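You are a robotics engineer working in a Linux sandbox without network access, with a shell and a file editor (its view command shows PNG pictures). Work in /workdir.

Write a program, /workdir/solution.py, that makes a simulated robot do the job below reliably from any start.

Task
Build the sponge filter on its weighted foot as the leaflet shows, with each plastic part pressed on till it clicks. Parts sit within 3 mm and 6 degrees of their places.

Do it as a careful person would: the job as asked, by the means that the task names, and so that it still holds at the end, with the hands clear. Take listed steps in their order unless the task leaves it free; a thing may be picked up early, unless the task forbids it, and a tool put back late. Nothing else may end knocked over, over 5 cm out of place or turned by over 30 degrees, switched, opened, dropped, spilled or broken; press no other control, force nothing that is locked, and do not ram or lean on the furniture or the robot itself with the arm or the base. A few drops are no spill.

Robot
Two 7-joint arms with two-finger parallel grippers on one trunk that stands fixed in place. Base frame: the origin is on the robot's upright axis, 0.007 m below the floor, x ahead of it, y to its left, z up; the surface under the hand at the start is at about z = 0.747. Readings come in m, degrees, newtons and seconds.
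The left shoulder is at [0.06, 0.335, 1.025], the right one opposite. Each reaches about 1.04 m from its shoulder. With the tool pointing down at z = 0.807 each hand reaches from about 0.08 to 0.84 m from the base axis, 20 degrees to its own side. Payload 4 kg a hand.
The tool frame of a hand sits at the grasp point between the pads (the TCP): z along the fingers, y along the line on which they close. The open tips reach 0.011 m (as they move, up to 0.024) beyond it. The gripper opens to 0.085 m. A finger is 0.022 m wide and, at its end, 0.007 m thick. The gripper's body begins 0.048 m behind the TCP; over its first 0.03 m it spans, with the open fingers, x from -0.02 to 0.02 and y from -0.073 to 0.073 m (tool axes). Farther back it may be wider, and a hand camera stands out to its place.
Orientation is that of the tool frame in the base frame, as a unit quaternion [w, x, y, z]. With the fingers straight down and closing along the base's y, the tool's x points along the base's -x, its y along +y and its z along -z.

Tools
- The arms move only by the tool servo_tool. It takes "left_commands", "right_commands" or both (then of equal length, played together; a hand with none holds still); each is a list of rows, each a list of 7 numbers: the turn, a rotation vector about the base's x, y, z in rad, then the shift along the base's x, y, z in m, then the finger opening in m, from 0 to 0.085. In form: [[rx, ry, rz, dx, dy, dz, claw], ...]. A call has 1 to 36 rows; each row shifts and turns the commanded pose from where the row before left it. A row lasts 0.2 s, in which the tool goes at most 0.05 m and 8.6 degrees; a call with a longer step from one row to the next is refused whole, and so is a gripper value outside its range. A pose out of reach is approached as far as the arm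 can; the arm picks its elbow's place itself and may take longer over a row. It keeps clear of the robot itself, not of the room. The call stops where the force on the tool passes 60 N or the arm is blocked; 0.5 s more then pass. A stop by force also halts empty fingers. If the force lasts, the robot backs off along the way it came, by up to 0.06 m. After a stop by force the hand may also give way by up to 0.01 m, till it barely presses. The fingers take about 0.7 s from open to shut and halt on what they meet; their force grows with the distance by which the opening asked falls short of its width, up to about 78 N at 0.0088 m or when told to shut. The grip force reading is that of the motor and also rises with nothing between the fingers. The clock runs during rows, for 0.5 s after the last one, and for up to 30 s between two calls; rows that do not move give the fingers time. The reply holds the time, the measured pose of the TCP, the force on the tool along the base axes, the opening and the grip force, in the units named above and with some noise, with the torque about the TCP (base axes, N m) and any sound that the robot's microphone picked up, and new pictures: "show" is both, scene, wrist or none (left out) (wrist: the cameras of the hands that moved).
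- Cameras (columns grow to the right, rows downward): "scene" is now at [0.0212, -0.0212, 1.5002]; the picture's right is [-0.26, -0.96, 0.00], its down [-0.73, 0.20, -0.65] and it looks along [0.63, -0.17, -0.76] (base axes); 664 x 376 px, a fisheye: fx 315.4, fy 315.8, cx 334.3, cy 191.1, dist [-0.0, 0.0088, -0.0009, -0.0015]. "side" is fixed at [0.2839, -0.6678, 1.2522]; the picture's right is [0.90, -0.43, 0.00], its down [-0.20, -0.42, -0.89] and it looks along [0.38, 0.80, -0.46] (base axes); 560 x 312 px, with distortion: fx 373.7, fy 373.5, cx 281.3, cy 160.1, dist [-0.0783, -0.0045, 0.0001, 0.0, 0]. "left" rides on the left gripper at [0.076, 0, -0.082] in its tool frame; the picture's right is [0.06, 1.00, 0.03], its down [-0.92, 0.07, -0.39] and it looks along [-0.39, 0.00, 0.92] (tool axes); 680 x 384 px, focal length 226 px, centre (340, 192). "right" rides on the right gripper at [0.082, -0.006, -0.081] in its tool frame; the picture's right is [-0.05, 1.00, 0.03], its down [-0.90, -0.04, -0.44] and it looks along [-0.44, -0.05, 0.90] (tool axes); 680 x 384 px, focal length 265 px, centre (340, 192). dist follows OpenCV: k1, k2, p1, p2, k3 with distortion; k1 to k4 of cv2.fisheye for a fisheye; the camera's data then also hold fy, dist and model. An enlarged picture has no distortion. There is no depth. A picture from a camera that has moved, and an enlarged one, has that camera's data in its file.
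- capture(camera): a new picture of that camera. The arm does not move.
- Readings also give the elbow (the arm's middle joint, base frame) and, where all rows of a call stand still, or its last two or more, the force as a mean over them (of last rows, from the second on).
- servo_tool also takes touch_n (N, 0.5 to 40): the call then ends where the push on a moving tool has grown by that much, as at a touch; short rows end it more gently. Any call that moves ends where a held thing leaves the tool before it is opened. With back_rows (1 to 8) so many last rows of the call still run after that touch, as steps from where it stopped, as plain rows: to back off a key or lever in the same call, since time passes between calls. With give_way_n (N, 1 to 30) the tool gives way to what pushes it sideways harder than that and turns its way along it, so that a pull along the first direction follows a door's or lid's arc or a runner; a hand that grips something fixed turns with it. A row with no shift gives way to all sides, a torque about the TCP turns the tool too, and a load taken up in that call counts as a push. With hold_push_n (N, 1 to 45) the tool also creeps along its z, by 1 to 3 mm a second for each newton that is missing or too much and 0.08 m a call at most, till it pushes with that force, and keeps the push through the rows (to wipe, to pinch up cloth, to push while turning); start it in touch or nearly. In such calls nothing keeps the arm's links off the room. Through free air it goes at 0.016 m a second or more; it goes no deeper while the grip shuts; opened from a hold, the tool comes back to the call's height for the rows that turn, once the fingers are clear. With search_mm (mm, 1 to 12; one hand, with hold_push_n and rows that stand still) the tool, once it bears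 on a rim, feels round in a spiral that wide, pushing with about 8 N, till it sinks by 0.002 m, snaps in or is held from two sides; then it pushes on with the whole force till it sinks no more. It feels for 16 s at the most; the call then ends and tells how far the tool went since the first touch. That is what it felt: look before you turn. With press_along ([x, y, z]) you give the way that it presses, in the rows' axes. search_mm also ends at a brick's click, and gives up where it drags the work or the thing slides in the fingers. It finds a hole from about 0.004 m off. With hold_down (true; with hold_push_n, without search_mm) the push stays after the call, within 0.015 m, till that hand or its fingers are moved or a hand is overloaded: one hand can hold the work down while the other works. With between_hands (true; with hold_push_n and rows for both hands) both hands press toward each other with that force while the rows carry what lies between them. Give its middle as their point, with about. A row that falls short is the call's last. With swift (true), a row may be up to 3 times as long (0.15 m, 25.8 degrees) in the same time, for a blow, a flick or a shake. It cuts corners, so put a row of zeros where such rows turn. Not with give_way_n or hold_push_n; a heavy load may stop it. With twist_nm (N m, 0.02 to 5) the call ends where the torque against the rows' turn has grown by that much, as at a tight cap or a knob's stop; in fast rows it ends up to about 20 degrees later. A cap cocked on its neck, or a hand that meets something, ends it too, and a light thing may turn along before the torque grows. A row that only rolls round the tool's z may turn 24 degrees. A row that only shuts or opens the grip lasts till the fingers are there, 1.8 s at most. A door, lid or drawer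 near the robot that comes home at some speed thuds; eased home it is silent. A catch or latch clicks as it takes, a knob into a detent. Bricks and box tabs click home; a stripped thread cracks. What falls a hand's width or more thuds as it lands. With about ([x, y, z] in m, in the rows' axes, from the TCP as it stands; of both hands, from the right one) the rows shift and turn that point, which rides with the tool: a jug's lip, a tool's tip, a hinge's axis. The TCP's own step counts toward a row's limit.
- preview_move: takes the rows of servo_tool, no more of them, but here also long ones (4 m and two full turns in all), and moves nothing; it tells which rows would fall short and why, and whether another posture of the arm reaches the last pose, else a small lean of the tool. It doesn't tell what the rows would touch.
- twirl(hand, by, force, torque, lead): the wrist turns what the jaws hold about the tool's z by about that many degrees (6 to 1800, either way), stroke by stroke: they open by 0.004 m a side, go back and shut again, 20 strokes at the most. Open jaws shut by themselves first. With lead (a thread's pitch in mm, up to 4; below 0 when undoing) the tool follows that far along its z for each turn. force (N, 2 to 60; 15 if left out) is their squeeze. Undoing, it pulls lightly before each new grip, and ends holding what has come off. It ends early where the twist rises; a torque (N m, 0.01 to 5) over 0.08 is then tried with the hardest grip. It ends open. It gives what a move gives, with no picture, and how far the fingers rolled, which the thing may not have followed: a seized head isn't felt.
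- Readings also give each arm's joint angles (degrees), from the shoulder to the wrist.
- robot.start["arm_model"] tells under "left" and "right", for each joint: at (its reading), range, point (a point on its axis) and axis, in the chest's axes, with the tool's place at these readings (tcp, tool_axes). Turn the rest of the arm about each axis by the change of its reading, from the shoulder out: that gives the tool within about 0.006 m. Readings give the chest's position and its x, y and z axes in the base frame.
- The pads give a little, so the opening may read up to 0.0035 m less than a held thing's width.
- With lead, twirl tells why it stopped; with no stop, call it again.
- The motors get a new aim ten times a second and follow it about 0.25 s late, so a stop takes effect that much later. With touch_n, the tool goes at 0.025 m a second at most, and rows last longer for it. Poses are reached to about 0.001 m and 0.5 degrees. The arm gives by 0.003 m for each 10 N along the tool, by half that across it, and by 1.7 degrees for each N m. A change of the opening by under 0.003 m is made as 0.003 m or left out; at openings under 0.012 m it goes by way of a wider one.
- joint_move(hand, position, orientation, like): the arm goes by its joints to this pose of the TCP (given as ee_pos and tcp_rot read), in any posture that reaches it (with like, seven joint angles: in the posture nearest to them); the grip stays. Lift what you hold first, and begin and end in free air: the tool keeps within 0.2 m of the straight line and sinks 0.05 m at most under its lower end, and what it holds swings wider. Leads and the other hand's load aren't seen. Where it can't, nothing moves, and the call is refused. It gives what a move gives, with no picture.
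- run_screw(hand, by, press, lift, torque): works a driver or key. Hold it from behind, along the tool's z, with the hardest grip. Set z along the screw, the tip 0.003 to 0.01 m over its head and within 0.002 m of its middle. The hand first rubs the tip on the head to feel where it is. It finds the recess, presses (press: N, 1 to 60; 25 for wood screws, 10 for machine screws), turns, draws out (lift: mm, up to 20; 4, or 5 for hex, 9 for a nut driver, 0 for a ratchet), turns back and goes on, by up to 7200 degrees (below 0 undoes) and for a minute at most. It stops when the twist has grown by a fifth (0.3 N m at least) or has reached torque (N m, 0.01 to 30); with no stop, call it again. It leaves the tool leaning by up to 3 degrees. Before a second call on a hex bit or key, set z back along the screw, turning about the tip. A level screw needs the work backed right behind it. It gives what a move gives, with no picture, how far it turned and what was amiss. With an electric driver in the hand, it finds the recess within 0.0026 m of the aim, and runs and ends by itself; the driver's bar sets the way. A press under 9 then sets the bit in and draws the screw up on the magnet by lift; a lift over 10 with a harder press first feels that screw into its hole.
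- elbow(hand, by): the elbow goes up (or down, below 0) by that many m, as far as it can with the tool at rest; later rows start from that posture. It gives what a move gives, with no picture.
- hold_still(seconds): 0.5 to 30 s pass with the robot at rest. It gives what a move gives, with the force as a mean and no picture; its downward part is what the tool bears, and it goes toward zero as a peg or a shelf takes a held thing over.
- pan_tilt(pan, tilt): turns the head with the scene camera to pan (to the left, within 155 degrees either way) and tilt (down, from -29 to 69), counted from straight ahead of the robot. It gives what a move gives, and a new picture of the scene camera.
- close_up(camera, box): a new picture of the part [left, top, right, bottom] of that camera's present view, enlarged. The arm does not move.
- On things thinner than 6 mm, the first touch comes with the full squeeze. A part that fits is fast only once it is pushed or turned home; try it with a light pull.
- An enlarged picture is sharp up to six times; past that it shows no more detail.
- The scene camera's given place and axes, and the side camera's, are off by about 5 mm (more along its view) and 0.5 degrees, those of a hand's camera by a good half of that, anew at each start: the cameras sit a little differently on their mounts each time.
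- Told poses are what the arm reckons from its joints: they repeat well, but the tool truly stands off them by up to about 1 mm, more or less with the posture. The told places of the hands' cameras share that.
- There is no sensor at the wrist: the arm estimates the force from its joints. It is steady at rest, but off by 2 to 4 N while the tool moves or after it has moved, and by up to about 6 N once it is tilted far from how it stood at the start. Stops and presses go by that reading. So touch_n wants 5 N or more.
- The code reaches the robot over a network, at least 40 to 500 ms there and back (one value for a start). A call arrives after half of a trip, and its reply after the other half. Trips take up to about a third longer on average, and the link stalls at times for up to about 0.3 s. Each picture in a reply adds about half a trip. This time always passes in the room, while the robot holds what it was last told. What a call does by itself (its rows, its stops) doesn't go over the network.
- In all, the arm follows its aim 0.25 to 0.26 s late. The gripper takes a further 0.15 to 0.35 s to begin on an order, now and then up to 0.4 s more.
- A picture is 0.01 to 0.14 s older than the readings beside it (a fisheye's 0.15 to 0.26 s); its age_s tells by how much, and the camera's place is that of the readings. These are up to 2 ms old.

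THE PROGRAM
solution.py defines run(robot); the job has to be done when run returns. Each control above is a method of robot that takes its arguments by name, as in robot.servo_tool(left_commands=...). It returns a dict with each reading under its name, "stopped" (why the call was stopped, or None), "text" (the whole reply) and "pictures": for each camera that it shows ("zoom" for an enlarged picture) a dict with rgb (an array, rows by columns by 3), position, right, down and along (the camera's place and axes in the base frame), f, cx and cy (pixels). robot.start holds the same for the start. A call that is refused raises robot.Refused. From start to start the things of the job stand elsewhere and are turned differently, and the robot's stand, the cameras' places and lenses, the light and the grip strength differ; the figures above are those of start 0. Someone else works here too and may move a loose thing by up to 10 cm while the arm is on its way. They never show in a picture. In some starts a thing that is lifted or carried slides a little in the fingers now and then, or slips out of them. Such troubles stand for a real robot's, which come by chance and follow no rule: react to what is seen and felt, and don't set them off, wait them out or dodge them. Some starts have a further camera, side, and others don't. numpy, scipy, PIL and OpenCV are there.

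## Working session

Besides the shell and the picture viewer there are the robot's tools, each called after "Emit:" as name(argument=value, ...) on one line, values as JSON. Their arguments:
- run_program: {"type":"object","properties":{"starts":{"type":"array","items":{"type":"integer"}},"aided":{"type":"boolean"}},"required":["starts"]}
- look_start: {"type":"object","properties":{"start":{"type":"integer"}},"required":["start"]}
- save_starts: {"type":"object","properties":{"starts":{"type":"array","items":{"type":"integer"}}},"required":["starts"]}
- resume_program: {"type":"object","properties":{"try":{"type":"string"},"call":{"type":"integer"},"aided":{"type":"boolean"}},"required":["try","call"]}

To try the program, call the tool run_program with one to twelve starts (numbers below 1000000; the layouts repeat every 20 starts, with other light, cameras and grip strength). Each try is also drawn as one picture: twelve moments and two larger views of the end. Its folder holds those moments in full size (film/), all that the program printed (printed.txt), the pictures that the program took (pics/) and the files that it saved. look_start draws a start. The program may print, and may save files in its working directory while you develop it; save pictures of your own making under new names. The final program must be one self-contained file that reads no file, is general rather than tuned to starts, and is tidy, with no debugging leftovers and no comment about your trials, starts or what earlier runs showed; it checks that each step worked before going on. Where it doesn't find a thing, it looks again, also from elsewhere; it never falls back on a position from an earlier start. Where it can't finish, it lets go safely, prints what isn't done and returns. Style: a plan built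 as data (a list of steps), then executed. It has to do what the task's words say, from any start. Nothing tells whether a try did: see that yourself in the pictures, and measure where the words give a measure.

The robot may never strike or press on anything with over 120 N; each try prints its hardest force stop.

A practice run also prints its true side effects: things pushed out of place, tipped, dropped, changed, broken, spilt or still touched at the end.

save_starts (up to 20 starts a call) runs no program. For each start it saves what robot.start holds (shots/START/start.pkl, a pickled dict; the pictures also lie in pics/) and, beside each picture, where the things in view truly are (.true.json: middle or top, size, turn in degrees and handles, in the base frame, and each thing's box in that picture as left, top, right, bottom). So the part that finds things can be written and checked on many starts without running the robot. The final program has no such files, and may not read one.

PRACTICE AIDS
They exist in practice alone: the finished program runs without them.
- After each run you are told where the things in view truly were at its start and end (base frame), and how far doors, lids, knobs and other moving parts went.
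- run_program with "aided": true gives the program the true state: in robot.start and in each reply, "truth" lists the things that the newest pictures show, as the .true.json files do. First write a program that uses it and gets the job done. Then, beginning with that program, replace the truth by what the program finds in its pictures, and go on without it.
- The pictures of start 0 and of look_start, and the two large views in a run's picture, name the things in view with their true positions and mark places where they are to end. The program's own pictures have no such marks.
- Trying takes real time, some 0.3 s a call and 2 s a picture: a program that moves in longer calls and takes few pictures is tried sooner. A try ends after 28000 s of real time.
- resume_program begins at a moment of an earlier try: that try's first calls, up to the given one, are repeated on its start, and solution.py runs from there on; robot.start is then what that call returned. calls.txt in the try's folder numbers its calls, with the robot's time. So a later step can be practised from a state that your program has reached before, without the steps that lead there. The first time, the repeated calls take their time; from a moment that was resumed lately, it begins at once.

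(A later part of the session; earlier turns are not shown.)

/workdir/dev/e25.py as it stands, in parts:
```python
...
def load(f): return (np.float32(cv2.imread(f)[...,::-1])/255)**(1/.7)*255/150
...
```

Emit:
run_program(starts=[372,382,383,384,385,386,387,388,389,390,391,392])

```text
start 372: the program ran to its end; ended at 1712 s after 874 calls; force stops 0; side effects: none; picture: runs/069_start372/film.png
truly, at the start (base frame, m): weighted filter foot middle [0.703, -0.028, 0.76], turned 144.0 degrees; ceramic ring middle [0.592, 0.147, 0.765], turned -155.0 degrees; coarse sponge middle [0.7, 0.07, 0.773], turned -71.0 degrees; fine sponge middle [0.589, 0.048, 0.769], turned -102.0 degrees; air stone middle [0.699, -0.312, 0.77], turned -76.0 degrees; slotted core middle [0.701, -0.376, 0.805], turned -60.0 degrees; sponge cap middle [0.566, -0.307, 0.776], turned 76.0 degrees; lift tube middle [0.623, -0.366, 0.766], turned -149.0 degrees; outlet spout middle [0.487, -0.256, 0.758], turned -43.0 degrees; air inlet middle [0.773, -0.28, 0.754], turned 82.0 degrees; sponge board middle [0.665, 0.117, 0.751], turned -76.0 degrees; tube board middle [0.651, -0.319, 0.755], turned -93.0 degrees; teal t-shirt middle [0.743, -0.595, 0.781], its own corners (two of the hem, then the upper outer ends) [[0.767, -0.656, 0.748], [0.72, -0.604, 0.748], [0.756, -0.49, 0.748], [0.783, -0.572, 0.747]], the middle of its top edge [0.765, -0.58, 0.823], 17% lying open
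truly, at the end (base frame, m): weighted filter foot middle [0.702, -0.028, 0.76], turned 143.0 degrees; ceramic ring middle [0.703, -0.027, 0.772], turned -97.0 degrees; coarse sponge middle [0.703, -0.027, 0.8], turned -59.0 degrees; fine sponge middle [0.703, -0.028, 0.832], turned -90.0 degrees; air stone middle [0.702, -0.028, 0.86], turned -68.0 degrees; slotted core middle [0.702, -0.028, 0.813], turned 10.0 degrees; sponge cap middle [0.702, -0.028, 0.869], turned 104.0 degrees; lift tube middle [0.702, -0.028, 0.908], turned -145.0 degrees; outlet spout middle [0.708, -0.032, 0.946], turned -39.0 degrees; air inlet middle [0.702, -0.028, 0.971], turned -121.0 degrees; tube board middle [0.651, -0.319, 0.755], turned -93.0 degrees
The slotted core is home.
The ceramic ring is home.
The coarse sponge is home.
The fine sponge is home.
The air stone is home.
Setback: the sponge cap is not in the fingers.
The sponge cap is home.
The lift tube is home.
The outlet spout is home.
Setback: the air inlet is not in the fingers.
The air inlet is home.
The sponge filter is built.

start 382: the program ran to its end; ended at 1546 s after 811 calls; force stops 0; side effects: none; picture: runs/069_start382/film.png
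truly, at the start (base frame, m): weighted filter foot middle [0.682, 0.106, 0.748], turned -105.0 degrees; ceramic ring middle [0.718, 0.389, 0.753], turned -169.0 degrees; coarse sponge middle [0.587, 0.288, 0.761], turned -103.0 degrees; fine sponge middle [0.735, 0.295, 0.757], turned 86.0 degrees; air stone middle [0.574, -0.112, 0.758], turned -45.0 degrees; slotted core middle [0.729, -0.07, 0.793], turned 116.0 degrees; sponge cap middle [0.673, -0.118, 0.764], turned -39.0 degrees; lift tube middle [0.77, 0.011, 0.752], turned -89.0 degrees; outlet spout middle [0.601, 0.021, 0.755], turned -90.0 degrees; air inlet middle [0.6, -0.069, 0.751], turned -157.0 degrees; sponge board middle [0.638, 0.361, 0.738], turned -96.0 degrees; tube board middle [0.672, -0.047, 0.742], turned -93.0 degrees; teal t-shirt middle [0.767, -0.358, 0.769], its own corners (two of the hem, then the upper outer ends) [[0.794, -0.417, 0.735], [0.745, -0.368, 0.735], [0.773, -0.252, 0.735], [0.805, -0.332, 0.735]], the middle of its top edge [0.788, -0.341, 0.81], 17% lying open
truly, at the end (base frame, m): weighted filter foot middle [0.723, 0.154, 0.748], turned -105.0 degrees; ceramic ring middle [0.723, 0.154, 0.76], turned 155.0 degrees; coarse sponge middle [0.722, 0.154, 0.788], turned -116.0 degrees; fine sponge middle [0.723, 0.153, 0.82], turned 95.0 degrees; air stone middle [0.724, 0.153, 0.847], turned -39.0 degrees; slotted core middle [0.723, 0.154, 0.8], turned 146.0 degrees; sponge cap middle [0.723, 0.154, 0.856], turned -26.0 degrees; lift tube middle [0.723, 0.154, 0.895], turned 115.0 degrees; outlet spout middle [0.718, 0.159, 0.933], turned 130.0 degrees; air inlet middle [0.723, 0.154, 0.958], turned -140.0 degrees; sponge board middle [0.638, 0.361, 0.738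], turned -96.0 degrees
The slotted core is home.
The ceramic ring is home.
The coarse sponge is home.
The fine sponge is home.
The air stone is home.
The sponge cap is home.
The lift tube is home.
The outlet spout is home.
The air inlet is home.
The sponge filter is built.

start 383: the program ran to its end; ended at 1428 s after 814 calls; force stops 0; side effects: none; picture: runs/069_start383/film.png
truly, at the start (base frame, m): weighted filter foot middle [0.64, 0.048, 0.755], turned -63.0 degrees; ceramic ring middle [0.602, 0.332, 0.76], turned 56.0 degrees; coarse sponge middle [0.798, 0.229, 0.768], turned -42.0 degrees; fine sponge middle [0.668, 0.274, 0.764], turned 89.0 degrees; air stone middle [0.621, -0.06, 0.765], turned -26.0 degrees; slotted core middle [0.715, -0.168, 0.8], turned -81.0 degrees; sponge cap middle [0.674, -0.086, 0.771], turned -67.0 degrees; lift tube middle [0.585, -0.234, 0.751], turned -3.0 degrees; outlet spout middle [0.592, -0.111, 0.762], turned 139.0 degrees; air inlet middle [0.776, -0.088, 0.749], turned -115.0 degrees; tube board middle [0.638, -0.133, 0.75], turned -97.0 degrees; sponge board middle [0.696, 0.277, 0.746], turned -85.0 degrees; teal t-shirt middle [0.729, -0.433, 0.776], its own corners (two of the hem, then the upper outer ends) [[0.75, -0.494, 0.743], [0.706, -0.441, 0.743], [0.745, -0.328, 0.743], [0.769, -0.411, 0.742]], the middle of its top edge [0.751, -0.418, 0.818], 17% lying open
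truly, at the end (base frame, m): weighted filter foot middle [0.64, 0.048, 0.755], turned -63.0 degrees; ceramic ring middle [0.64, 0.048, 0.767], turned 94.0 degrees; coarse sponge middle [0.64, 0.048, 0.795], turned -46.0 degrees; fine sponge middle [0.641, 0.048, 0.827], turned 59.0 degrees; air stone middle [0.641, 0.049, 0.854], turned -63.0 degrees; slotted core middle [0.64, 0.048, 0.807], turned -53.0 degrees; sponge cap middle [0.64, 0.048, 0.863], turned -110.0 degrees; lift tube middle [0.64, 0.048, 0.903], turned -130.0 degrees; outlet spout middle [0.637, 0.054, 0.941], turned 120.0 degrees; air inlet middle [0.64, 0.048, 0.966], turned -140.0 degrees
The slotted core is home.
The ceramic ring is home.
The coarse sponge is home.
The fine sponge is home.
The air stone is home.
The sponge cap is home.
The lift tube is home.
The outlet spout is home.
The air inlet is home.
The sponge filter is built.

start 384: the program ran to its end; ended at 1577 s after 824 calls; force stops 0; side effects: none; picture: runs/069_start384/film.png
truly, at the start (base frame, m): weighted filter foot middle [0.735, -0.23, 0.756], turned -132.0 degrees; ceramic ring middle [0.725, -0.108, 0.757], turned -152.0 degrees; coarse sponge middle [0.878, 0.041, 0.769], turned 111.0 degrees; fine sponge middle [0.679, 0.05, 0.763], turned -145.0 degrees; air stone middle [0.557, -0.513, 0.766], turned 72.0 degrees; slotted core middle [0.71, -0.509, 0.801], turned 107.0 degrees; sponge cap middle [0.709, -0.422, 0.772], turned 98.0 degrees; lift tube middle [0.611, -0.416, 0.761], turned -60.0 degrees; outlet spout middle [0.666, -0.536, 0.763], turned -176.0 degrees; air inlet middle [0.636, -0.348, 0.75], turned -11.0 degrees; tube board middle [0.672, -0.466, 0.75],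 turned -103.0 degrees
truly, at the end (base frame, m): weighted filter foot middle [0.733, -0.231, 0.756], turned -136.0 degrees; ceramic ring middle [0.733, -0.231, 0.768], turned -141.0 degrees; coarse sponge middle [0.733, -0.231, 0.796], turned 116.0 degrees; fine sponge middle [0.733, -0.231, 0.828], turned 179.0 degrees; air stone middle [0.732, -0.231, 0.855], turned 67.0 degrees; slotted core middle [0.733, -0.231, 0.808], turned 149.0 degrees; sponge cap middle [0.733, -0.231, 0.864], turned 99.0 degrees; lift tube middle [0.733, -0.231, 0.903], turned -145.0 degrees; outlet spout middle [0.729, -0.224, 0.941], turned 120.0 degrees; air inlet middle [0.733, -0.231, 0.966], turned -130.0 degrees; tube board middle [0.672, -0.466, 0.75], turned -103.0 degrees
The slotted core is home.
The ceramic ring is home.
The coarse sponge is home.
The fine sponge is home.
The air stone is home.
The sponge cap is home.
The lift tube is home.
The outlet spout is home.
The air inlet is home.
The sponge filter is built.

start 385: the program ran to its end; ended at 2018 s after 1094 calls; force stops 0; side effects: none; picture: runs/069_start385/film.png
truly, at the start (base frame, m): weighted filter foot middle [0.676, -0.086, 0.747], turned 21.0 degrees; ceramic ring middle [0.628, 0.18, 0.752], turned 38.0 degrees; coarse sponge middle [0.857, 0.219, 0.76], turned -74.0 degrees; fine sponge middle [0.724, 0.161, 0.756], turned 2.0 degrees; air stone middle [0.736, -0.353, 0.748], turned -155.0 degrees; slotted core middle [0.744, -0.265, 0.792], turned 29.0 degrees; sponge cap middle [0.606, -0.311, 0.763], turned 54.0 degrees; lift tube middle [0.753, -0.179, 0.752], turned -162.0 degrees; outlet spout middle [0.677, -0.263, 0.754], turned 120.0 degrees; air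 inlet middle [0.577, -0.151, 0.741], turned -109.0 degrees; tube board middle [0.659, -0.247, 0.741], turned -85.0 degrees; teal t-shirt middle [0.687, -0.538, 0.768], its own corners (two of the hem, then the upper outer ends) [[0.7, -0.602, 0.734], [0.663, -0.543, 0.734], [0.719, -0.437, 0.734], [0.731, -0.522, 0.734]], the middle of its top edge [0.712, -0.527, 0.809], 17% lying open
truly, at the end (base frame, m): weighted filter foot middle [0.676, -0.086, 0.747], turned 21.0 degrees; ceramic ring middle [0.675, -0.086, 0.759], turned -13.0 degrees; coarse sponge middle [0.676, -0.086, 0.787], turned -94.0 degrees; fine sponge middle [0.676, -0.086, 0.819], turned -13.0 degrees; air stone middle [0.676, -0.086, 0.846], turned -167.0 degrees; slotted core middle [0.676, -0.086, 0.799], turned 78.0 degrees; sponge cap middle [0.676, -0.086, 0.855], turned 54.0 degrees; lift tube middle [0.676, -0.086, 0.894], turned -122.0 degrees; outlet spout middle [0.671, -0.081, 0.932], turned 131.0 degrees; air inlet middle [0.676, -0.086, 0.957], turned 140.0 degrees; teal t-shirt middle [0.687, -0.538, 0.768], its own corners (two of the hem, then the upper outer ends) [[0.7, -0.602, 0.734], [0.663, -0.543, 0.734], [0.719, -0.437, 0.734], [0.731, -0.522, 0.734]], the middle of its top edge [0.712, -0.527, 0.809], 17% lying open
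The slotted core is home.
The ceramic ring is home.
The coarse sponge is home.
The fine sponge is home.
The air stone is home.
The sponge cap is home.
The lift tube is home.
The outlet spout does not click; the part under it is turned over.
The lift tube is home.
The outlet spout is home.
The air inlet is home.
The sponge filter is built.

start 386: the program ran to its end; ended at 1954 s after 1089 calls; force stops 0; side effects: none; picture: runs/069_start386/film.png
truly, at the start (base frame, m): weighted filter foot middle [0.724, -0.208, 0.758], turned -114.0 degrees; ceramic ring middle [0.748, 0.049, 0.763], turned 49.0 degrees; coarse sponge middle [0.818, -0.08, 0.771], turned -135.0 degrees; fine sponge middle [0.661, -0.044, 0.767], turned 58.0 degrees; air stone middle [0.556, -0.462, 0.768], turned 84.0 degrees; slotted core middle [0.672, -0.489, 0.803], turned -78.0 degrees; sponge cap middle [0.588, -0.385, 0.774], turned 100.0 degrees; lift tube middle [0.733, -0.348, 0.755], turned 33.0 degrees; outlet spout middle [0.702, -0.555, 0.756], turned -135.0 degrees; air inlet middle [0.615, -0.469, 0.761], turned -155.0 degrees; teal t-shirt middle [0.668, -0.729, 0.779], its own corners (two of the hem, then the upper outer ends) [[0.68, -0.793, 0.746], [0.644, -0.733, 0.746], [0.7, -0.628, 0.746], [0.711, -0.713, 0.745]], the middle of its top edge [0.692, -0.718, 0.821], 17% lying open; tube board middle [0.604, -0.429, 0.753], turned -117.0 degrees
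truly, at the end (base frame, m): weighted filter foot middle [0.803, -0.183, 0.758], turned -113.0 degrees; ceramic ring middle [0.803, -0.182, 0.77], turned 111.0 degrees; coarse sponge middle [0.803, -0.183, 0.798], turned -124.0 degrees; fine sponge middle [0.803, -0.183, 0.83], turned 57.0 degrees; air stone middle [0.803, -0.181, 0.858], turned 75.0 degrees; slotted core middle [0.803, -0.183, 0.811], turned -33.0 degrees; sponge cap middle [0.803, -0.183, 0.867], turned 105.0 degrees; lift tube middle [0.803, -0.183, 0.906], turned 44.0 degrees; outlet spout middle [0.805, -0.176, 0.944], turned 70.0 degrees; air inlet middle [0.803, -0.183, 0.969], turned -111.0 degrees; tube board middle [0.604, -0.429, 0.753], turned -117.0 degrees
The slotted core is home.
The ceramic ring is home.
The coarse sponge is home.
The fine sponge is home.
The air stone is home.
The sponge cap is home.
The lift tube is home.
The outlet spout does not click; the part under it is turned over.
The lift tube is home.
The outlet spout is home.
The air inlet is home.
The sponge filter is built.

start 387: the program ran to its end; ended at 1350 s after 813 calls; force stops 0; side effects: none; picture: runs/069_start387/film.png
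truly, at the start (base frame, m): weighted filter foot middle [0.701, 0.167, 0.757], turned -73.0 degrees; ceramic ring middle [0.533, 0.342, 0.762], turned -147.0 degrees; coarse sponge middle [0.642, 0.369, 0.77], turned 116.0 degrees; fine sponge middle [0.709, 0.424, 0.766], turned 85.0 degrees; air stone middle [0.663, 0.043, 0.758], turned 51.0 degrees; slotted core middle [0.754, -0.102, 0.802], turned 97.0 degrees; sponge cap middle [0.587, -0.002, 0.773], turned -98.0 degrees; lift tube middle [0.828, -0.018, 0.753], turned 143.0 degrees; outlet spout middle [0.691, -0.154, 0.761], turned -130.0 degrees; air inlet middle [0.675, -0.094, 0.76], turned -158.0 degrees; tube board middle [0.674, -0.07, 0.752], turned -95.0 degrees; sponge board middle [0.623, 0.388, 0.748], turned -94.0 degrees; teal t-shirt middle [0.794, -0.325, 0.778], its own corners (two of the hem, then the upper outer ends) [[0.825, -0.382, 0.744], [0.773, -0.337, 0.744], [0.794, -0.219, 0.744], [0.831, -0.297, 0.744]], the middle of its top edge [0.814, -0.307, 0.82], 17% lying open
truly, at the end (base frame, m): weighted filter foot middle [0.701, 0.167, 0.757], turned -73.0 degrees; ceramic ring middle [0.701, 0.167, 0.769], turned -178.0 degrees; coarse sponge middle [0.701, 0.167, 0.797], turned 101.0 degrees; fine sponge middle [0.701, 0.168, 0.829], turned 38.0 degrees; air stone middle [0.701, 0.167, 0.856], turned 57.0 degrees; slotted core middle [0.701, 0.167, 0.809], turned 125.0 degrees; sponge cap middle [0.701, 0.167, 0.865], turned -64.0 degrees; lift tube middle [0.701, 0.167, 0.904], turned 4.0 degrees; outlet spout middle [0.699, 0.174, 0.942], turned 110.0 degrees; air inlet middle [0.701, 0.167, 0.968], turned -117.0 degrees; sponge board middle [0.623, 0.388, 0.748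], turned -94.0 degrees
The slotted core is home.
The ceramic ring is home.
The coarse sponge is home.
The fine sponge is home.
The air stone is home.
The sponge cap is home.
The lift tube is home.
The outlet spout is home.
The air inlet is home.
The sponge filter is built.

start 388: the program ran to its end; ended at 2069 s after 1167 calls; force stops 0; side effects: none; picture: runs/069_start388/film.png
truly, at the start (base frame, m): weighted filter foot middle [0.67, 0.053, 0.753], turned -139.0 degrees; ceramic ring middle [0.716, 0.225, 0.755], turned 55.0 degrees; coarse sponge middle [0.771, 0.339, 0.766], turned 177.0 degrees; fine sponge middle [0.607, 0.361, 0.762], turned 67.0 degrees; air stone middle [0.71, -0.198, 0.763], turned -108.0 degrees; slotted core middle [0.823, -0.151, 0.798], turned -42.0 degrees; sponge cap middle [0.633, -0.053, 0.76], turned 87.0 degrees; lift tube middle [0.741, -0.079, 0.758], turned -55.0 degrees; outlet spout middle [0.791, -0.213, 0.757], turned -33.0 degrees; air inlet middle [0.69, -0.168, 0.756], turned -57.0 degrees; sponge board middle [0.68, 0.32, 0.744], turned -91.0 degrees
truly, at the end (base frame, m): weighted filter foot middle [0.614, 0.118, 0.753], turned -139.0 degrees; ceramic ring middle [0.614, 0.119, 0.765], turned 90.0 degrees; coarse sponge middle [0.614, 0.119, 0.793], turned 157.0 degrees; fine sponge middle [0.614, 0.118, 0.825], turned 55.0 degrees; air stone middle [0.613, 0.119, 0.852], turned -87.0 degrees; slotted core middle [0.614, 0.118, 0.805], turned -10.0 degrees; sponge cap middle [0.614, 0.118, 0.861], turned 74.0 degrees; lift tube middle [0.614, 0.118, 0.9], turned -7.0 degrees; outlet spout middle [0.618, 0.125, 0.939], turned 61.0 degrees; air inlet middle [0.614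, 0.118, 0.964], turned 59.0 degrees
The slotted core is home.
The ceramic ring is home.
The coarse sponge is home.
The fine sponge is home.
The air stone is home.
The sponge cap is home.
The lift tube is home.
The outlet spout does not click; the part under it is turned over.
The lift tube is home.
The outlet spout is home.
Setback: the air inlet is not in the fingers.
The air inlet is home.
The sponge filter is built.

start 389: the program ran to its end; ended at 1350 s after 806 calls; force stops 0; side effects: none; picture: runs/069_start389/film.png
truly, at the start (base frame, m): weighted filter foot middle [0.612, 0.08, 0.756], turned 140.0 degrees; ceramic ring middle [0.759, 0.331, 0.761], turned 63.0 degrees; coarse sponge middle [0.724, 0.252, 0.769], turned 119.0 degrees; fine sponge middle [0.64, 0.359, 0.765], turned 30.0 degrees; air stone middle [0.715, -0.14, 0.766], turned 26.0 degrees; slotted core middle [0.684, -0.184, 0.801], turned 162.0 degrees; sponge cap middle [0.677, -0.056, 0.772], turned 115.0 degrees; lift tube middle [0.756, -0.115, 0.752], turned 58.0 degrees; outlet spout middle [0.541, -0.138, 0.763], turned -11.0 degrees; air inlet middle [0.538, -0.23, 0.759], turned -78.0 degrees; tube board middle [0.624, -0.143, 0.75], turned -78.0 degrees; teal t-shirt middle [0.725, -0.418, 0.777], its own corners (two of the hem, then the upper outer ends) [[0.751, -0.478, 0.743], [0.703, -0.428, 0.743], [0.735, -0.312, 0.743], [0.764, -0.393, 0.743]], the middle of its top edge [0.747, -0.402, 0.819], 17% lying open; sponge board middle [0.652, 0.305, 0.746], turned -121.0 degrees
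truly, at the end (base frame, m): weighted filter foot middle [0.612, 0.08, 0.756], turned 140.0 degrees; ceramic ring middle [0.613, 0.08, 0.768], turned 95.0 degrees; coarse sponge middle [0.612, 0.08, 0.796], turned 69.0 degrees; fine sponge middle [0.612, 0.08, 0.828], turned 8.0 degrees; air stone middle [0.612, 0.081, 0.855], turned 39.0 degrees; slotted core middle [0.612, 0.08, 0.808], turned 152.0 degrees; sponge cap middle [0.612, 0.08, 0.864], turned 129.0 degrees; lift tube middle [0.612, 0.08, 0.903], turned 130.0 degrees; outlet spout middle [0.619, 0.083, 0.941], turned 20.0 degrees; air inlet middle [0.612, 0.08, 0.966], turned -143.0 degrees; sponge board middle [0.652, 0.305, 0.746], turned -121.0 degrees
The slotted core is home.
The ceramic ring is home.
The coarse sponge is home.
The fine sponge is home.
The air stone is home.
The sponge cap is home.
The lift tube is home.
The outlet spout is home.
The air inlet is home.
The sponge filter is built.

start 390: the program ran to its end; ended at 1812 s after 1073 calls; force stops 0; side effects: none; picture: runs/069_start390/film.png
truly, at the start (base frame, m): weighted filter foot middle [0.694, -0.051, 0.757], turned 26.0 degrees; ceramic ring middle [0.699, 0.08, 0.762], turned 15.0 degrees; coarse sponge middle [0.754, 0.188, 0.761], turned -7.0 degrees; fine sponge middle [0.537, 0.137, 0.766], turned 97.0 degrees; air stone middle [0.683, -0.384, 0.767], turned 91.0 degrees; slotted core middle [0.648, -0.354, 0.802], turned 167.0 degrees; sponge cap middle [0.598, -0.308, 0.773], turned 47.0 degrees; lift tube middle [0.717, -0.211, 0.753], turned -37.0 degrees; outlet spout middle [0.491, -0.338, 0.763], turned 167.0 degrees; air inlet middle [0.529, -0.313, 0.76], turned 63.0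 degrees; tube board middle [0.606, -0.307, 0.751], turned -112.0 degrees; sponge board middle [0.616, 0.162, 0.747], turned -95.0 degrees; teal t-shirt middle [0.684, -0.578, 0.778], its own corners (two of the hem, then the upper outer ends) [[0.707, -0.638, 0.744], [0.661, -0.586, 0.744], [0.699, -0.472, 0.744], [0.724, -0.555, 0.744]], the middle of its top edge [0.706, -0.563, 0.819], 17% lying open
truly, at the end (base frame, m): weighted filter foot middle [0.694, -0.05, 0.757], turned 26.0 degrees; ceramic ring middle [0.694, -0.051, 0.769], turned 6.0 degrees; coarse sponge middle [0.694, -0.051, 0.797], turned -36.0 degrees; fine sponge middle [0.694, -0.051, 0.829], turned 89.0 degrees; air stone middle [0.694, -0.05, 0.856], turned 131.0 degrees; slotted core middle [0.694, -0.05, 0.809], turned 171.0 degrees; sponge cap middle [0.694, -0.05, 0.865], turned 81.0 degrees; lift tube middle [0.694, -0.05, 0.904], turned -134.0 degrees; outlet spout middle [0.697, -0.044, 0.942], turned 70.0 degrees; air inlet middle [0.694, -0.05, 0.967], turned -116.0 degrees; tube board middle [0.606, -0.307, 0.751], turned -112.0 degrees; teal t-shirt middle [0.684, -0.578, 0.778], its own corners (two of the hem, then the upper outer ends) [[0.707, -0.638, 0.744], [0.661, -0.586, 0.744], [0.699, -0.472, 0.744], [0.724, -0.555, 0.744]], the middle of its top edge [0.706, -0.563, 0.819], 17% lying open
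The slotted core is home.
The ceramic ring is home.
The coarse sponge is home.
The fine sponge is home.
The air stone is home.
The sponge cap is home.
The lift tube is home.
The outlet spout does not click; the part under it is turned over.
The lift tube is home.
The outlet spout is home.
The air inlet is home.
The sponge filter is built.

start 391: the program ran to its end; ended at 1729 s after 858 calls; force stops 0; side effects: none; picture: runs/069_start391/film.png
truly, at the start (base frame, m): weighted filter foot middle [0.7, 0.037, 0.755], turned 158.0 degrees; ceramic ring middle [0.567, 0.151, 0.76], turned -55.0 degrees; coarse sponge middle [0.533, 0.249, 0.768], turned -67.0 degrees; fine sponge middle [0.66, 0.31, 0.763], turned 113.0 degrees; air stone middle [0.628, -0.198, 0.765], turned 0.0 degrees; slotted core middle [0.749, -0.269, 0.8], turned -77.0 degrees; sponge cap middle [0.794, -0.108, 0.762], turned 31.0 degrees; lift tube middle [0.753, -0.213, 0.76], turned -79.0 degrees; outlet spout middle [0.702, -0.295, 0.757], turned 33.0 degrees; air inlet middle [0.617, -0.127, 0.758], turned -125.0 degrees; sponge board middle [0.64, 0.211, 0.745], turned -69.0 degrees; tube board middle [0.697, -0.204, 0.749], turned -99.0 degrees
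truly, at the end (base frame, m): weighted filter foot middle [0.7, 0.037, 0.755], turned 158.0 degrees; ceramic ring middle [0.7, 0.036, 0.767], turned -42.0 degrees; coarse sponge middle [0.699, 0.037, 0.795], turned -31.0 degrees; fine sponge middle [0.7, 0.037, 0.827], turned -30.0 degrees; air stone middle [0.699, 0.037, 0.854], turned -9.0 degrees; slotted core middle [0.7, 0.037, 0.807], turned -43.0 degrees; sponge cap middle [0.7, 0.037, 0.863], turned 39.0 degrees; lift tube middle [0.7, 0.037, 0.902], turned -116.0 degrees; outlet spout middle [0.694, 0.041, 0.94], turned 140.0 degrees; air inlet middle [0.7, 0.037, 0.965], turned -107.0 degrees
The slotted core is home.
The ceramic ring is home.
Setback: the coarse sponge is not in the fingers.
The coarse sponge is home.
The fine sponge is home.
The air stone is home.
The sponge cap is home.
The lift tube is home.
The outlet spout is home.
The air inlet is home.
The sponge filter is built.

start 392: the program ran to its end; ended at 1729 s after 830 calls; force stops 0; side effects: none; picture: runs/069_start392/film.png
truly, at the start (base frame, m): weighted filter foot middle [0.703, -0.028, 0.76], turned 144.0 degrees; ceramic ring middle [0.592, 0.147, 0.765], turned -155.0 degrees; coarse sponge middle [0.7, 0.07, 0.773], turned -71.0 degrees; fine sponge middle [0.589, 0.048, 0.769], turned -102.0 degrees; air stone middle [0.699, -0.312, 0.77], turned -76.0 degrees; slotted core middle [0.701, -0.376, 0.805], turned -60.0 degrees; sponge cap middle [0.566, -0.307, 0.776], turned 76.0 degrees; lift tube middle [0.623, -0.366, 0.766], turned -146.0 degrees; outlet spout middle [0.489, -0.262, 0.758], turned -46.0 degrees; air inlet middle [0.782, -0.278, 0.754], turned 76.0 degrees; sponge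 board middle [0.665, 0.117, 0.751], turned -76.0 degrees; tube board middle [0.651, -0.319, 0.755], turned -93.0 degrees; orange towel middle [0.767, 0.385, 0.767], its own corners [[0.674, 0.396, 0.747], [0.714, 0.305, 0.747], [0.781, 0.265, 0.749], [0.86, 0.458, 0.747]], 23% lying open
truly, at the end (base frame, m): weighted filter foot middle [0.703, -0.027, 0.76], turned 143.0 degrees; ceramic ring middle [0.703, -0.027, 0.772], turned -89.0 degrees; coarse sponge middle [0.703, -0.028, 0.8], turned -60.0 degrees; fine sponge middle [0.704, -0.028, 0.832], turned -99.0 degrees; air stone middle [0.704, -0.028, 0.86], turned -59.0 degrees; slotted core middle [0.703, -0.027, 0.813], turned 11.0 degrees; sponge cap middle [0.703, -0.027, 0.869], turned 78.0 degrees; lift tube middle [0.703, -0.027, 0.908], turned -144.0 degrees; outlet spout middle [0.709, -0.031, 0.946], turned -31.0 degrees; air inlet middle [0.703, -0.027, 0.971], turned 178.0 degrees; tube board middle [0.651, -0.319, 0.755], turned -93.0 degrees
The slotted core is home.
The ceramic ring is home.
The coarse sponge is home.
The fine sponge is home.
The air stone is home.
The sponge cap is home.
The lift tube is home.
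The outlet spout is home.
The air inlet is home.
The sponge filter is built.
```

```bash
cd /workdir && cmp solution.py dev/final_069.py && echo same && wc solution.py && ls runs | tail -20 && ls runs/069_start388 runs/069_start388/pics | head -60
```

```text
same
  2230  12970 109263 solution.py
066_start378
066_start379
066_start380
066_start381
068_start372
068_start376
068_start378
068_start380
069_start372
069_start382
069_start383
069_start384
069_start385
069_start386
069_start387
069_start388
069_start389
069_start390
069_start391
069_start392
runs/069_start388:
calls.txt
film
film.png
pics
printed.txt
solution.py

runs/069_start388/pics:
000_left.json
000_left.png
000_right.json
000_right.png
000_scene.json
000_scene.png
000_side.json
000_side.png
004_left.json
004_left.png
005_zoom.json
005_zoom.png
006_zoom.json
006_zoom.png
010_right.json
010_right.png
011_zoom.json
011_zoom.png
012_zoom.json
012_zoom.png
013_scene.json
013_scene.png
017_scene.json
017_scene.png
018_zoom.json
018_zoom.png
019_zoom.json
019_zoom.png
020_scene.json
020_scene.png
021_zoom.json
021_zoom.png
022_zoom.json
022_zoom.png
023_zoom.json
023_zoom.png
027_left.json
027_left.png
028_zoom.json
028_zoom.png
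032_left.json
032_left.png
033_zoom.json
033_zoom.png
038_scene.json
038_scene.png
039_zoom.json
039_zoom.png
040_zoom.json
040_zoom.png
041_zoom.json
```

```bash
cd /workdir && grep -nE "open\(|np\.load|imread|imwrite|pickle|truth|\.save\(" solution.py; sed -n 1,60p solution.py; tail -120 solution.py
```

```text
1414:        def is_open(a, b):
1419:        if is_open(0, 1):
1427:            shut = next((leg for leg in zip(chain, chain[1:]) if not is_open(*leg)), None)
"""Builds the sponge filter on its weighted foot, as the leaflet shows.

The plan is a list of steps (build_plan). For each step the part is found from the head and measured with a hand's
camera. One hand takes it and brings it in line with the filter while the other looks on. It is then pressed home, and
counts as done once it is seen in its place and, if it is a plastic part, was heard to click.
"""

import copy
import itertools
from contextlib import suppress
from dataclasses import dataclass, field, replace
from functools import cache, cached_property
from operator import attrgetter, itemgetter

import cv2
import numpy as np
from scipy.linalg import block_diag
from scipy.sparse.csgraph import dijkstra
from scipy.spatial import KDTree
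from scipy.spatial.transform import Rotation

MM = 0.001
X, Y, Z = np.eye(3)
first = itemgetter(0)


# ---------------------------------------------------------------- geometry

def unit(v):
    v = np.asarray(v, float)
    return v / np.maximum(np.linalg.norm(v, axis=-1, keepdims=True), 1e-12)


def turn(axis, degrees):
    return cv2.Rodrigues(np.radians(degrees) * np.asarray(axis, float))[0]


def rotation_vector(R):
    return Rotation.from_matrix(R).as_rotvec()


def pointing(heading, tilt, roll=0):
    """The turn of a tool that points this far up from straight down; unrolled, it has its camera on top."""
    return turn(Z, heading) @ turn(Y, -tilt) @ turn(X, 180) @ turn(Z, roll)


def angle_between(a, b):
    return np.degrees(np.arccos(np.clip(unit(a) @ unit(b).T, -1, 1)))


def turn_between(a, b):
    return np.degrees(np.arccos(np.clip(((a.R * b.R).sum() - 1) / 2, -1, 1)))


def heading_of(v):
    return np.degrees(np.arctan2(v[1], v[0]))


def level_part(v):
    return v * (1, 1, 0)
        return point

    def set_down(self, hand, pose):
        tool = pose @ hand.load.pose.inverse
        hand.travel(hand.raised(tool))
        hand.feel_down_to(tool)
        self.scene.measured[hand.load.part] = hand.pose @ hand.load.pose
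        self.let_go(hand)

    def let_go(self, hand, back=0.045):
        """Open the fingers and draw them back from the part, then up."""
        opening, hand.load = hand.load.opening, None
        hand.grip(opening)
        hand.glide(hand.pose.shifted(0.005 * Z - back * hand.pose.z))
        hand.glide(hand.raised(hand.pose))

    # from the hand onto the filter

    def approach(self, step, hand, tool, posture=None):
        """Bring the hand into free air over this pose at the filter. Gives the other hand as its watcher."""
        way = [tool.shifted(height * Z) @ hand.points() for height in (step.seat - step.mouth, 0, 0.05)]
        hand.travel(hand.raised(tool), posture)
        return Watcher(self.scene, hand.other, step, heading_of(forward_of(tool)), way)

    def mount(self, step, grasp):
        """Put the held part on and press it home. Gives its pose on the foot as it is then seen."""
        hand, scene = grasp.hand, self.scene
        for attempts_left in reversed(range(4)):
            try:
                watcher = self.enter(step, hand, grasp.goal.R)
                break
            except Setback:
                if not (hand.load and attempts_left):
                    raise
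                hand.glide(hand.raised(hand.pose))
        end = (hand.pose @ hand.load.pose).p
        depth = end[2] - scene.foot.p[2] - step.seat
        if step.clicks:
            hand.press(end, depth + 3 * MM, CLICK_FORCE, clench=True)
        else:
            hand.press(end, depth - 0.5 * MM, GENTLE_FORCE)
        scene.measured[step.part] = hand.pose @ hand.load.pose
        self.let_go(hand)
        return watcher.inspect()

    def enter(self, step, hand, R):
        """Bring the part, turned by R, in line with the filter and start it on. Gives the watcher."""
        scene = self.scene

        def over():
            return Pose(R, scene.foot.p + (step.mouth + HOVER) * Z) @ hand.load.pose.inverse

        watcher = self.approach(step, hand, over())
        watcher.measure_load()
        home = over().shifted((step.seat - step.mouth) * Z)
        skin = gripper(round(hand.load.width / MM))[2].skin
        if scene.relief().clearance(skin @ home.R.T, home.p, 0)[0] < 0 or hand.arm.strain(home) == np.inf:
            raise Setback(f"the {step.part.name} has slid too far in the fingers")
        hand.glide(over().shifted(5 * MM * Z))
        for within in spaced(0.7 * MM, 1.6 * MM, 0.2 * MM):
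            hand.glide(over())
            end = watcher.measure_load()
            in_line = np.linalg.norm(level_part(end)) < within and hand.is_at(over(), 2.5 * MM)
            if in_line or not hand.is_at(over(), 6 * MM):
                break
        if not in_line:
            raise Setback(f"the {step.part.name} does not come in line with the filter")
        clicks = self.link.clicks
        height = end[2] - hand.press(hand.pose @ hand.load.pose.p, end[2] + ENTRY, GENTLE_FORCE)
        if step.part.soft:
            height = watcher.measure_load()[2]
        if (height > -ENTRY / 2 and self.link.clicks == clicks) or turn_between(hand.pose, over()) > 6:
            raise Setback(f"the {step.part.name} catches on the rim")
        return watcher

    def pressing_stance(self, hands, turns, gap, point, contact, force):
        """The hand, the tool's pose and the posture that best press this contact on the tool down on the point."""
        relief, body = self.scene.relief(), gripper(gap)[1].skin
        tools = [Pose(R, point - R @ contact) for R in turns]
        stances = [(*hand.arm.strong_posture(tool, -force), hand, tool) for hand in hands for tool in tools
                   if relief.clearance(body @ tool.R.T, tool.p, 8)[0] > 6 * MM
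                   and hand.arm.strain(tool.shifted(0.04 * Z)) < np.inf]
        strain, posture, hand, tool = min(stances, key=first, default=(np.inf, None, None, None))
        if strain == np.inf:
            raise Setback("there is no room for the hand at the filter")
        return hand, tool, posture

    def push(self, step, pose):
        """Push the part down from above, a ring on both sides of the core. Gives its pose as it is then seen."""
        top = self.scene.foot @ pose @ (step.part.shape.height * Z)
        gap, slant, inset = (32, 60, 0) if step.part in RINGS else (0, 90, 0.015)
        force = CLICK_FORCE if step.clicks else GENTLE_FORCE
        contact = np.array([-0.011, 0, finger_reach(gap * MM) - inset])
        turns = [pointing(heading, slant) for heading in range(-90, 91, 10)]
        hand, tool, posture = self.pressing_stance(self.hands, turns, gap, top + HOVER * Z, contact, force)
        hand.grip(gap * MM)
        watcher = self.approach(step, hand, tool, posture)
        hand.travel(hand.raised(tool), posture)
        hand.feel_down_to(tool)
        hand.press(top, HOVER + pose.p[2] - step.seat + 5 * MM, force)
        hand.glide(hand.raised(hand.pose))
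        return watcher.inspect()


def run(robot):
    builder, plan, done = Builder(robot), build_plan(RINGS), 0
    try:
        plan = build_plan(builder.persist(builder.surveyor.begin))
        while done < len(plan):
            name = plan[done].part.name
            if builder.perform(plan[done]):
                print(f"The {name} is home.")
                done += 1
            else:
                print(f"The {name} does not click; the part under it is turned over.")
                done -= 1
        print("The sponge filter is built.")
    except Setback as setback:
        print(f"Stopped, as {setback}. Not done: {', '.join(step.part.name for step in plan[done:])}.")
    builder.withdraw()
```

View /workdir/runs/069_start388/film.png

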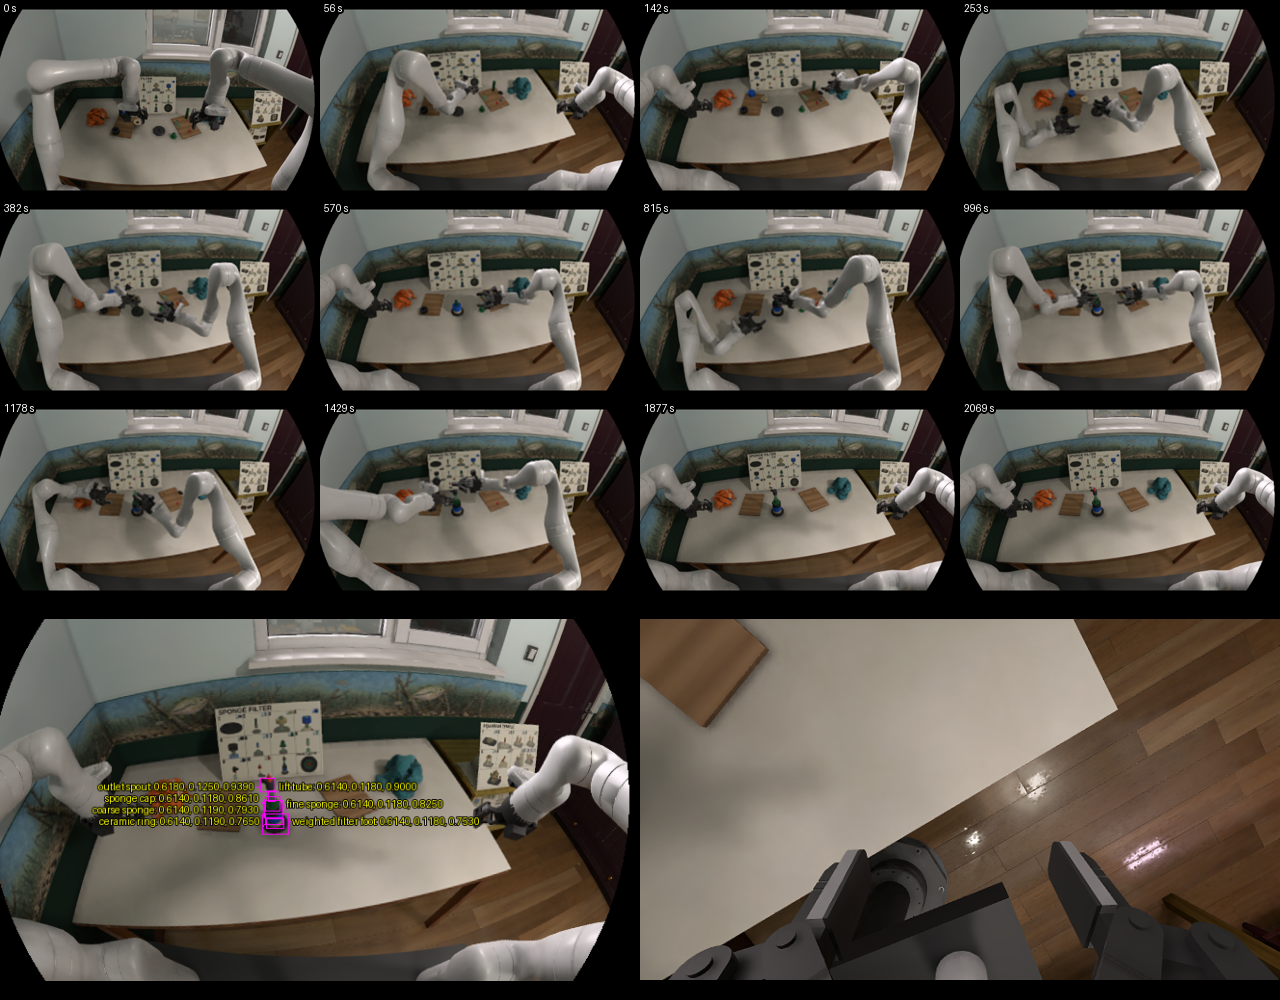

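```bash
cd /workdir && for s in 372 382 383 384 385 386 387 388 389 390 391 392; do echo "== $s"; cat runs/069_start$s/printed.txt; tail -1 runs/069_start$s/calls.txt | cut -c1-150; done; for s in 382 386 388; do ls runs/069_start$s/pics | grep scene.png | tr '\n' ' '; echo; done
```

```text
== 372
The slotted core is home.
The ceramic ring is home.
The coarse sponge is home.
The fine sponge is home.
The air stone is home.
Setback: the sponge cap is not in the fingers.
The sponge cap is home.
The lift tube is home.
The outlet spout is home.
Setback: the air inlet is not in the fingers.
The air inlet is home.
The sponge filter is built.
872 1711.7 s servo_tool
== 382
The slotted core is home.
The ceramic ring is home.
The coarse sponge is home.
The fine sponge is home.
The air stone is home.
The sponge cap is home.
The lift tube is home.
The outlet spout is home.
The air inlet is home.
The sponge filter is built.
811 1545.9 s servo_tool
== 383
The slotted core is home.
The ceramic ring is home.
The coarse sponge is home.
The fine sponge is home.
The air stone is home.
The sponge cap is home.
The lift tube is home.
The outlet spout is home.
The air inlet is home.
The sponge filter is built.
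812 1428.3 s servo_tool
== 384
The slotted core is home.
The ceramic ring is home.
The coarse sponge is home.
The fine sponge is home.
The air stone is home.
The sponge cap is home.
The lift tube is home.
The outlet spout is home.
The air inlet is home.
The sponge filter is built.
822 1576.8 s servo_tool
== 385
The slotted core is home.
The ceramic ring is home.
The coarse sponge is home.
The fine sponge is home.
The air stone is home.
The sponge cap is home.
The lift tube is home.
The outlet spout does not click; the part under it is turned over.
The lift tube is home.
The outlet spout is home.
The air inlet is home.
The sponge filter is built.
1093 2018.3 s joint_move
== 386
The slotted core is home.
The ceramic ring is home.
The coarse sponge is home.
The fine sponge is home.
The air stone is home.
The sponge cap is home.
The lift tube is home.
The outlet spout does not click; the part under it is turned over.
The lift tube is home.
The outlet spout is home.
The air inlet is home.
The sponge filter is built.
1087 1954.2 s servo_tool
== 387
The slotted core is home.
The ceramic ring is home.
The coarse sponge is home.
The fine sponge is home.
The air stone is home.
The sponge cap is home.
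The lift tube is home.
The outlet spout is home.
The air inlet is home.
The sponge filter is built.
810 1349.7 s servo_tool
== 388
The slotted core is home.
The ceramic ring is home.
The coarse sponge is home.
The fine sponge is home.
The air stone is home.
The sponge cap is home.
The lift tube is home.
The outlet spout does not click; the part under it is turned over.
The lift tube is home.
The outlet spout is home.
Setback: the air inlet is not in the fingers.
The air inlet is home.
The sponge filter is built.
1158 2069.4 s joint_move
== 389
The slotted core is home.
The ceramic ring is home.
The coarse sponge is home.
The fine sponge is home.
The air stone is home.
The sponge cap is home.
The lift tube is home.
The outlet spout is home.
The air inlet is home.
The sponge filter is built.
803 1350.1 s servo_tool
== 390
The slotted core is home.
The ceramic ring is home.
The coarse sponge is home.
The fine sponge is home.
The air stone is home.
The sponge cap is home.
The lift tube is home.
The outlet spout does not click; the part under it is turned over.
The lift tube is home.
The outlet spout is home.
The air inlet is home.
The sponge filter is built.
1073 1812.1 s servo_tool
== 391
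The slotted core is home.
The ceramic ring is home.
Setback: the coarse sponge is not in the fingers.
The coarse sponge is home.
The fine sponge is home.
The air stone is home.
The sponge cap is home.
The lift tube is home.
The outlet spout is home.
The air inlet is home.
The sponge filter is built.
856 1729.2 s servo_tool
== 392
The slotted core is home.
The ceramic ring is home.
The coarse sponge is home.
The fine sponge is home.
The air stone is home.
The sponge cap is home.
The lift tube is home.
The outlet spout is home.
The air inlet is home.
The sponge filter is built.
825 1728.8 s servo_tool
000_scene.png 013_scene.png 018_scene.png 021_scene.png 039_scene.png 060_scene.png 064_scene.png 067_scene.png 162_scene.png 253_scene.png 360_scene.png 458_scene.png 536_scene.png 639_scene.png 716_scene.png 792_scene.png 
000_scene.png 013_scene.png 018_scene.png 021_scene.png 039_scene.png 060_scene.png 064_scene.png 067_scene.png 1060_scene.png 157_scene.png 253_scene.png 352_scene.png 457_scene.png 545_scene.png 658_scene.png 741_scene.png 984_scene.png 
000_scene.png 013_scene.png 017_scene.png 020_scene.png 038_scene.png 059_scene.png 063_scene.png 066_scene.png 1072_scene.png 1115_scene.png 1149_scene.png 171_scene.png 262_scene.png 358_scene.png 449_scene.png 548_scene.png 649_scene.png 733_scene.png 983_scene.png 
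```

```bash
cd /workdir && cat runs/069_start388/pics/013_scene.json; echo; head -70 runs/069_start388/calls.txt | tr '\n' ';'; cat > /tmp/footmove.py <<'E'
import json, cv2, numpy as np, glob, os
rows=[]
for s in (382,386,388):
    fs=sorted(glob.glob(f'runs/069_start{s}/pics/*_scene.png'), key=lambda f:int(os.path.basename(f).split('_')[0]))
    fs=fs[:9]+fs[-1:]
    tiles=[]
    for f in fs:
        d=json.load(open(f[:-4]+'.json')); im=cv2.imread(f)
        xs=np.linspace(0.85,0.35,300); ys=np.linspace(0.3,-0.3,360)
        P=np.stack(np.broadcast_arrays(xs[:,None],ys[None,:],0.75),-1)-np.array(d['position'])
        R=np.array([d['right'],d['down'],d['along']]); c=P@R.T
        r=np.hypot(c[...,0],c[...,1]); th=np.arctan2(r,c[...,2]); k=d.get('dist',[0]*4)
        td=th*(1+k[0]*th**2+k[1]*th**4+k[2]*th**6+k[3]*th**8)
        u=d['cx']+d['f']*td*c[...,0]/r; v=d['cy']+d.get('fy',d['f'])*td*c[...,1]/r
        t=cv2.remap(im,u.astype('f4'),v.astype('f4'),cv2.INTER_CUBIC)
        cv2.putText(t,f'{s} {os.path.basename(f)[:-10]}',(4,292),0,0.6,(0,0,255),2)
        tiles.append(t)
    rows+= [np.hstack(tiles[:5]),np.hstack(tiles[5:10])]
cv2.imwrite('/tmp/footmove.png',np.vstack(rows))
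E
python3 /tmp/footmove.py
```

```text
{"position": [0.026, 0.0001, 1.5034], "right": [0.0002, -1.0, 0.0], "down": [-0.7315, -0.0001, -0.6819], "along": [0.6819, 0.0001, -0.7315], "f": 282.7, "cx": 320.3, "cy": 186.8, "fy": 283.0, "dist": [0.0351, 0.0065, -0.0013, -0.0012], "model": "fisheye", "age_s": 0.178}
1 3.6 s joint_move;2 7.1 s joint_move;3 7.3 s capture;4 7.5 s close_up;5 7.7 s close_up;6 14.5 s joint_move;7 17.6 s joint_move;8 17.8 s capture;9 18.0 s close_up;10 18.2 s close_up;11 23.2 s pan_tilt;12 28.2 s joint_move;13 33.2 s joint_move;14 33.4 s capture;15 33.7 s close_up;16 34.4 s close_up;17 34.8 s capture;18 35.0 s close_up;19 35.2 s close_up;20 35.5 s close_up;21 46.7 s joint_move;22 50.1 s joint_move;23 50.2 s capture;24 50.5 s close_up;25 55.5 s joint_move;26 60.3 s joint_move;27 60.4 s capture;28 60.7 s close_up;29 70.2 s joint_move;30 73.7 s joint_move;31 73.8 s capture;32 74.0 s close_up;33 74.3 s close_up;34 74.5 s close_up;35 74.8 s close_up;36 75.0 s close_up;37 75.3 s close_up;38 86.7 s joint_move;39 90.3 s joint_move;40 90.5 s capture;41 90.7 s close_up;42 95.7 s joint_move;43 100.3 s joint_move;44 100.5 s capture;45 100.7 s close_up;46 107.1 s joint_move;47 110.7 s joint_move;48 110.8 s capture;49 111.1 s close_up;50 111.3 s close_up;51 111.6 s close_up;52 119.3 s capture;53 119.5 s close_up;54 120.2 s close_up;55 120.6 s capture;56 120.9 s close_up;57 121.1 s close_up;58 121.3 s close_up;59 132.0 s joint_move;60 135.3 s joint_move;61 135.5 s capture;62 135.7 s close_up;63 138.2 s joint_move;64 142.4 s joint_move;65 142.5 s capture;66 142.8 s close_up;67 172.0 s servo_tool;68 175.4 s joint_move;69 178.7 s joint_move;70 181.0 s joint_move;
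```

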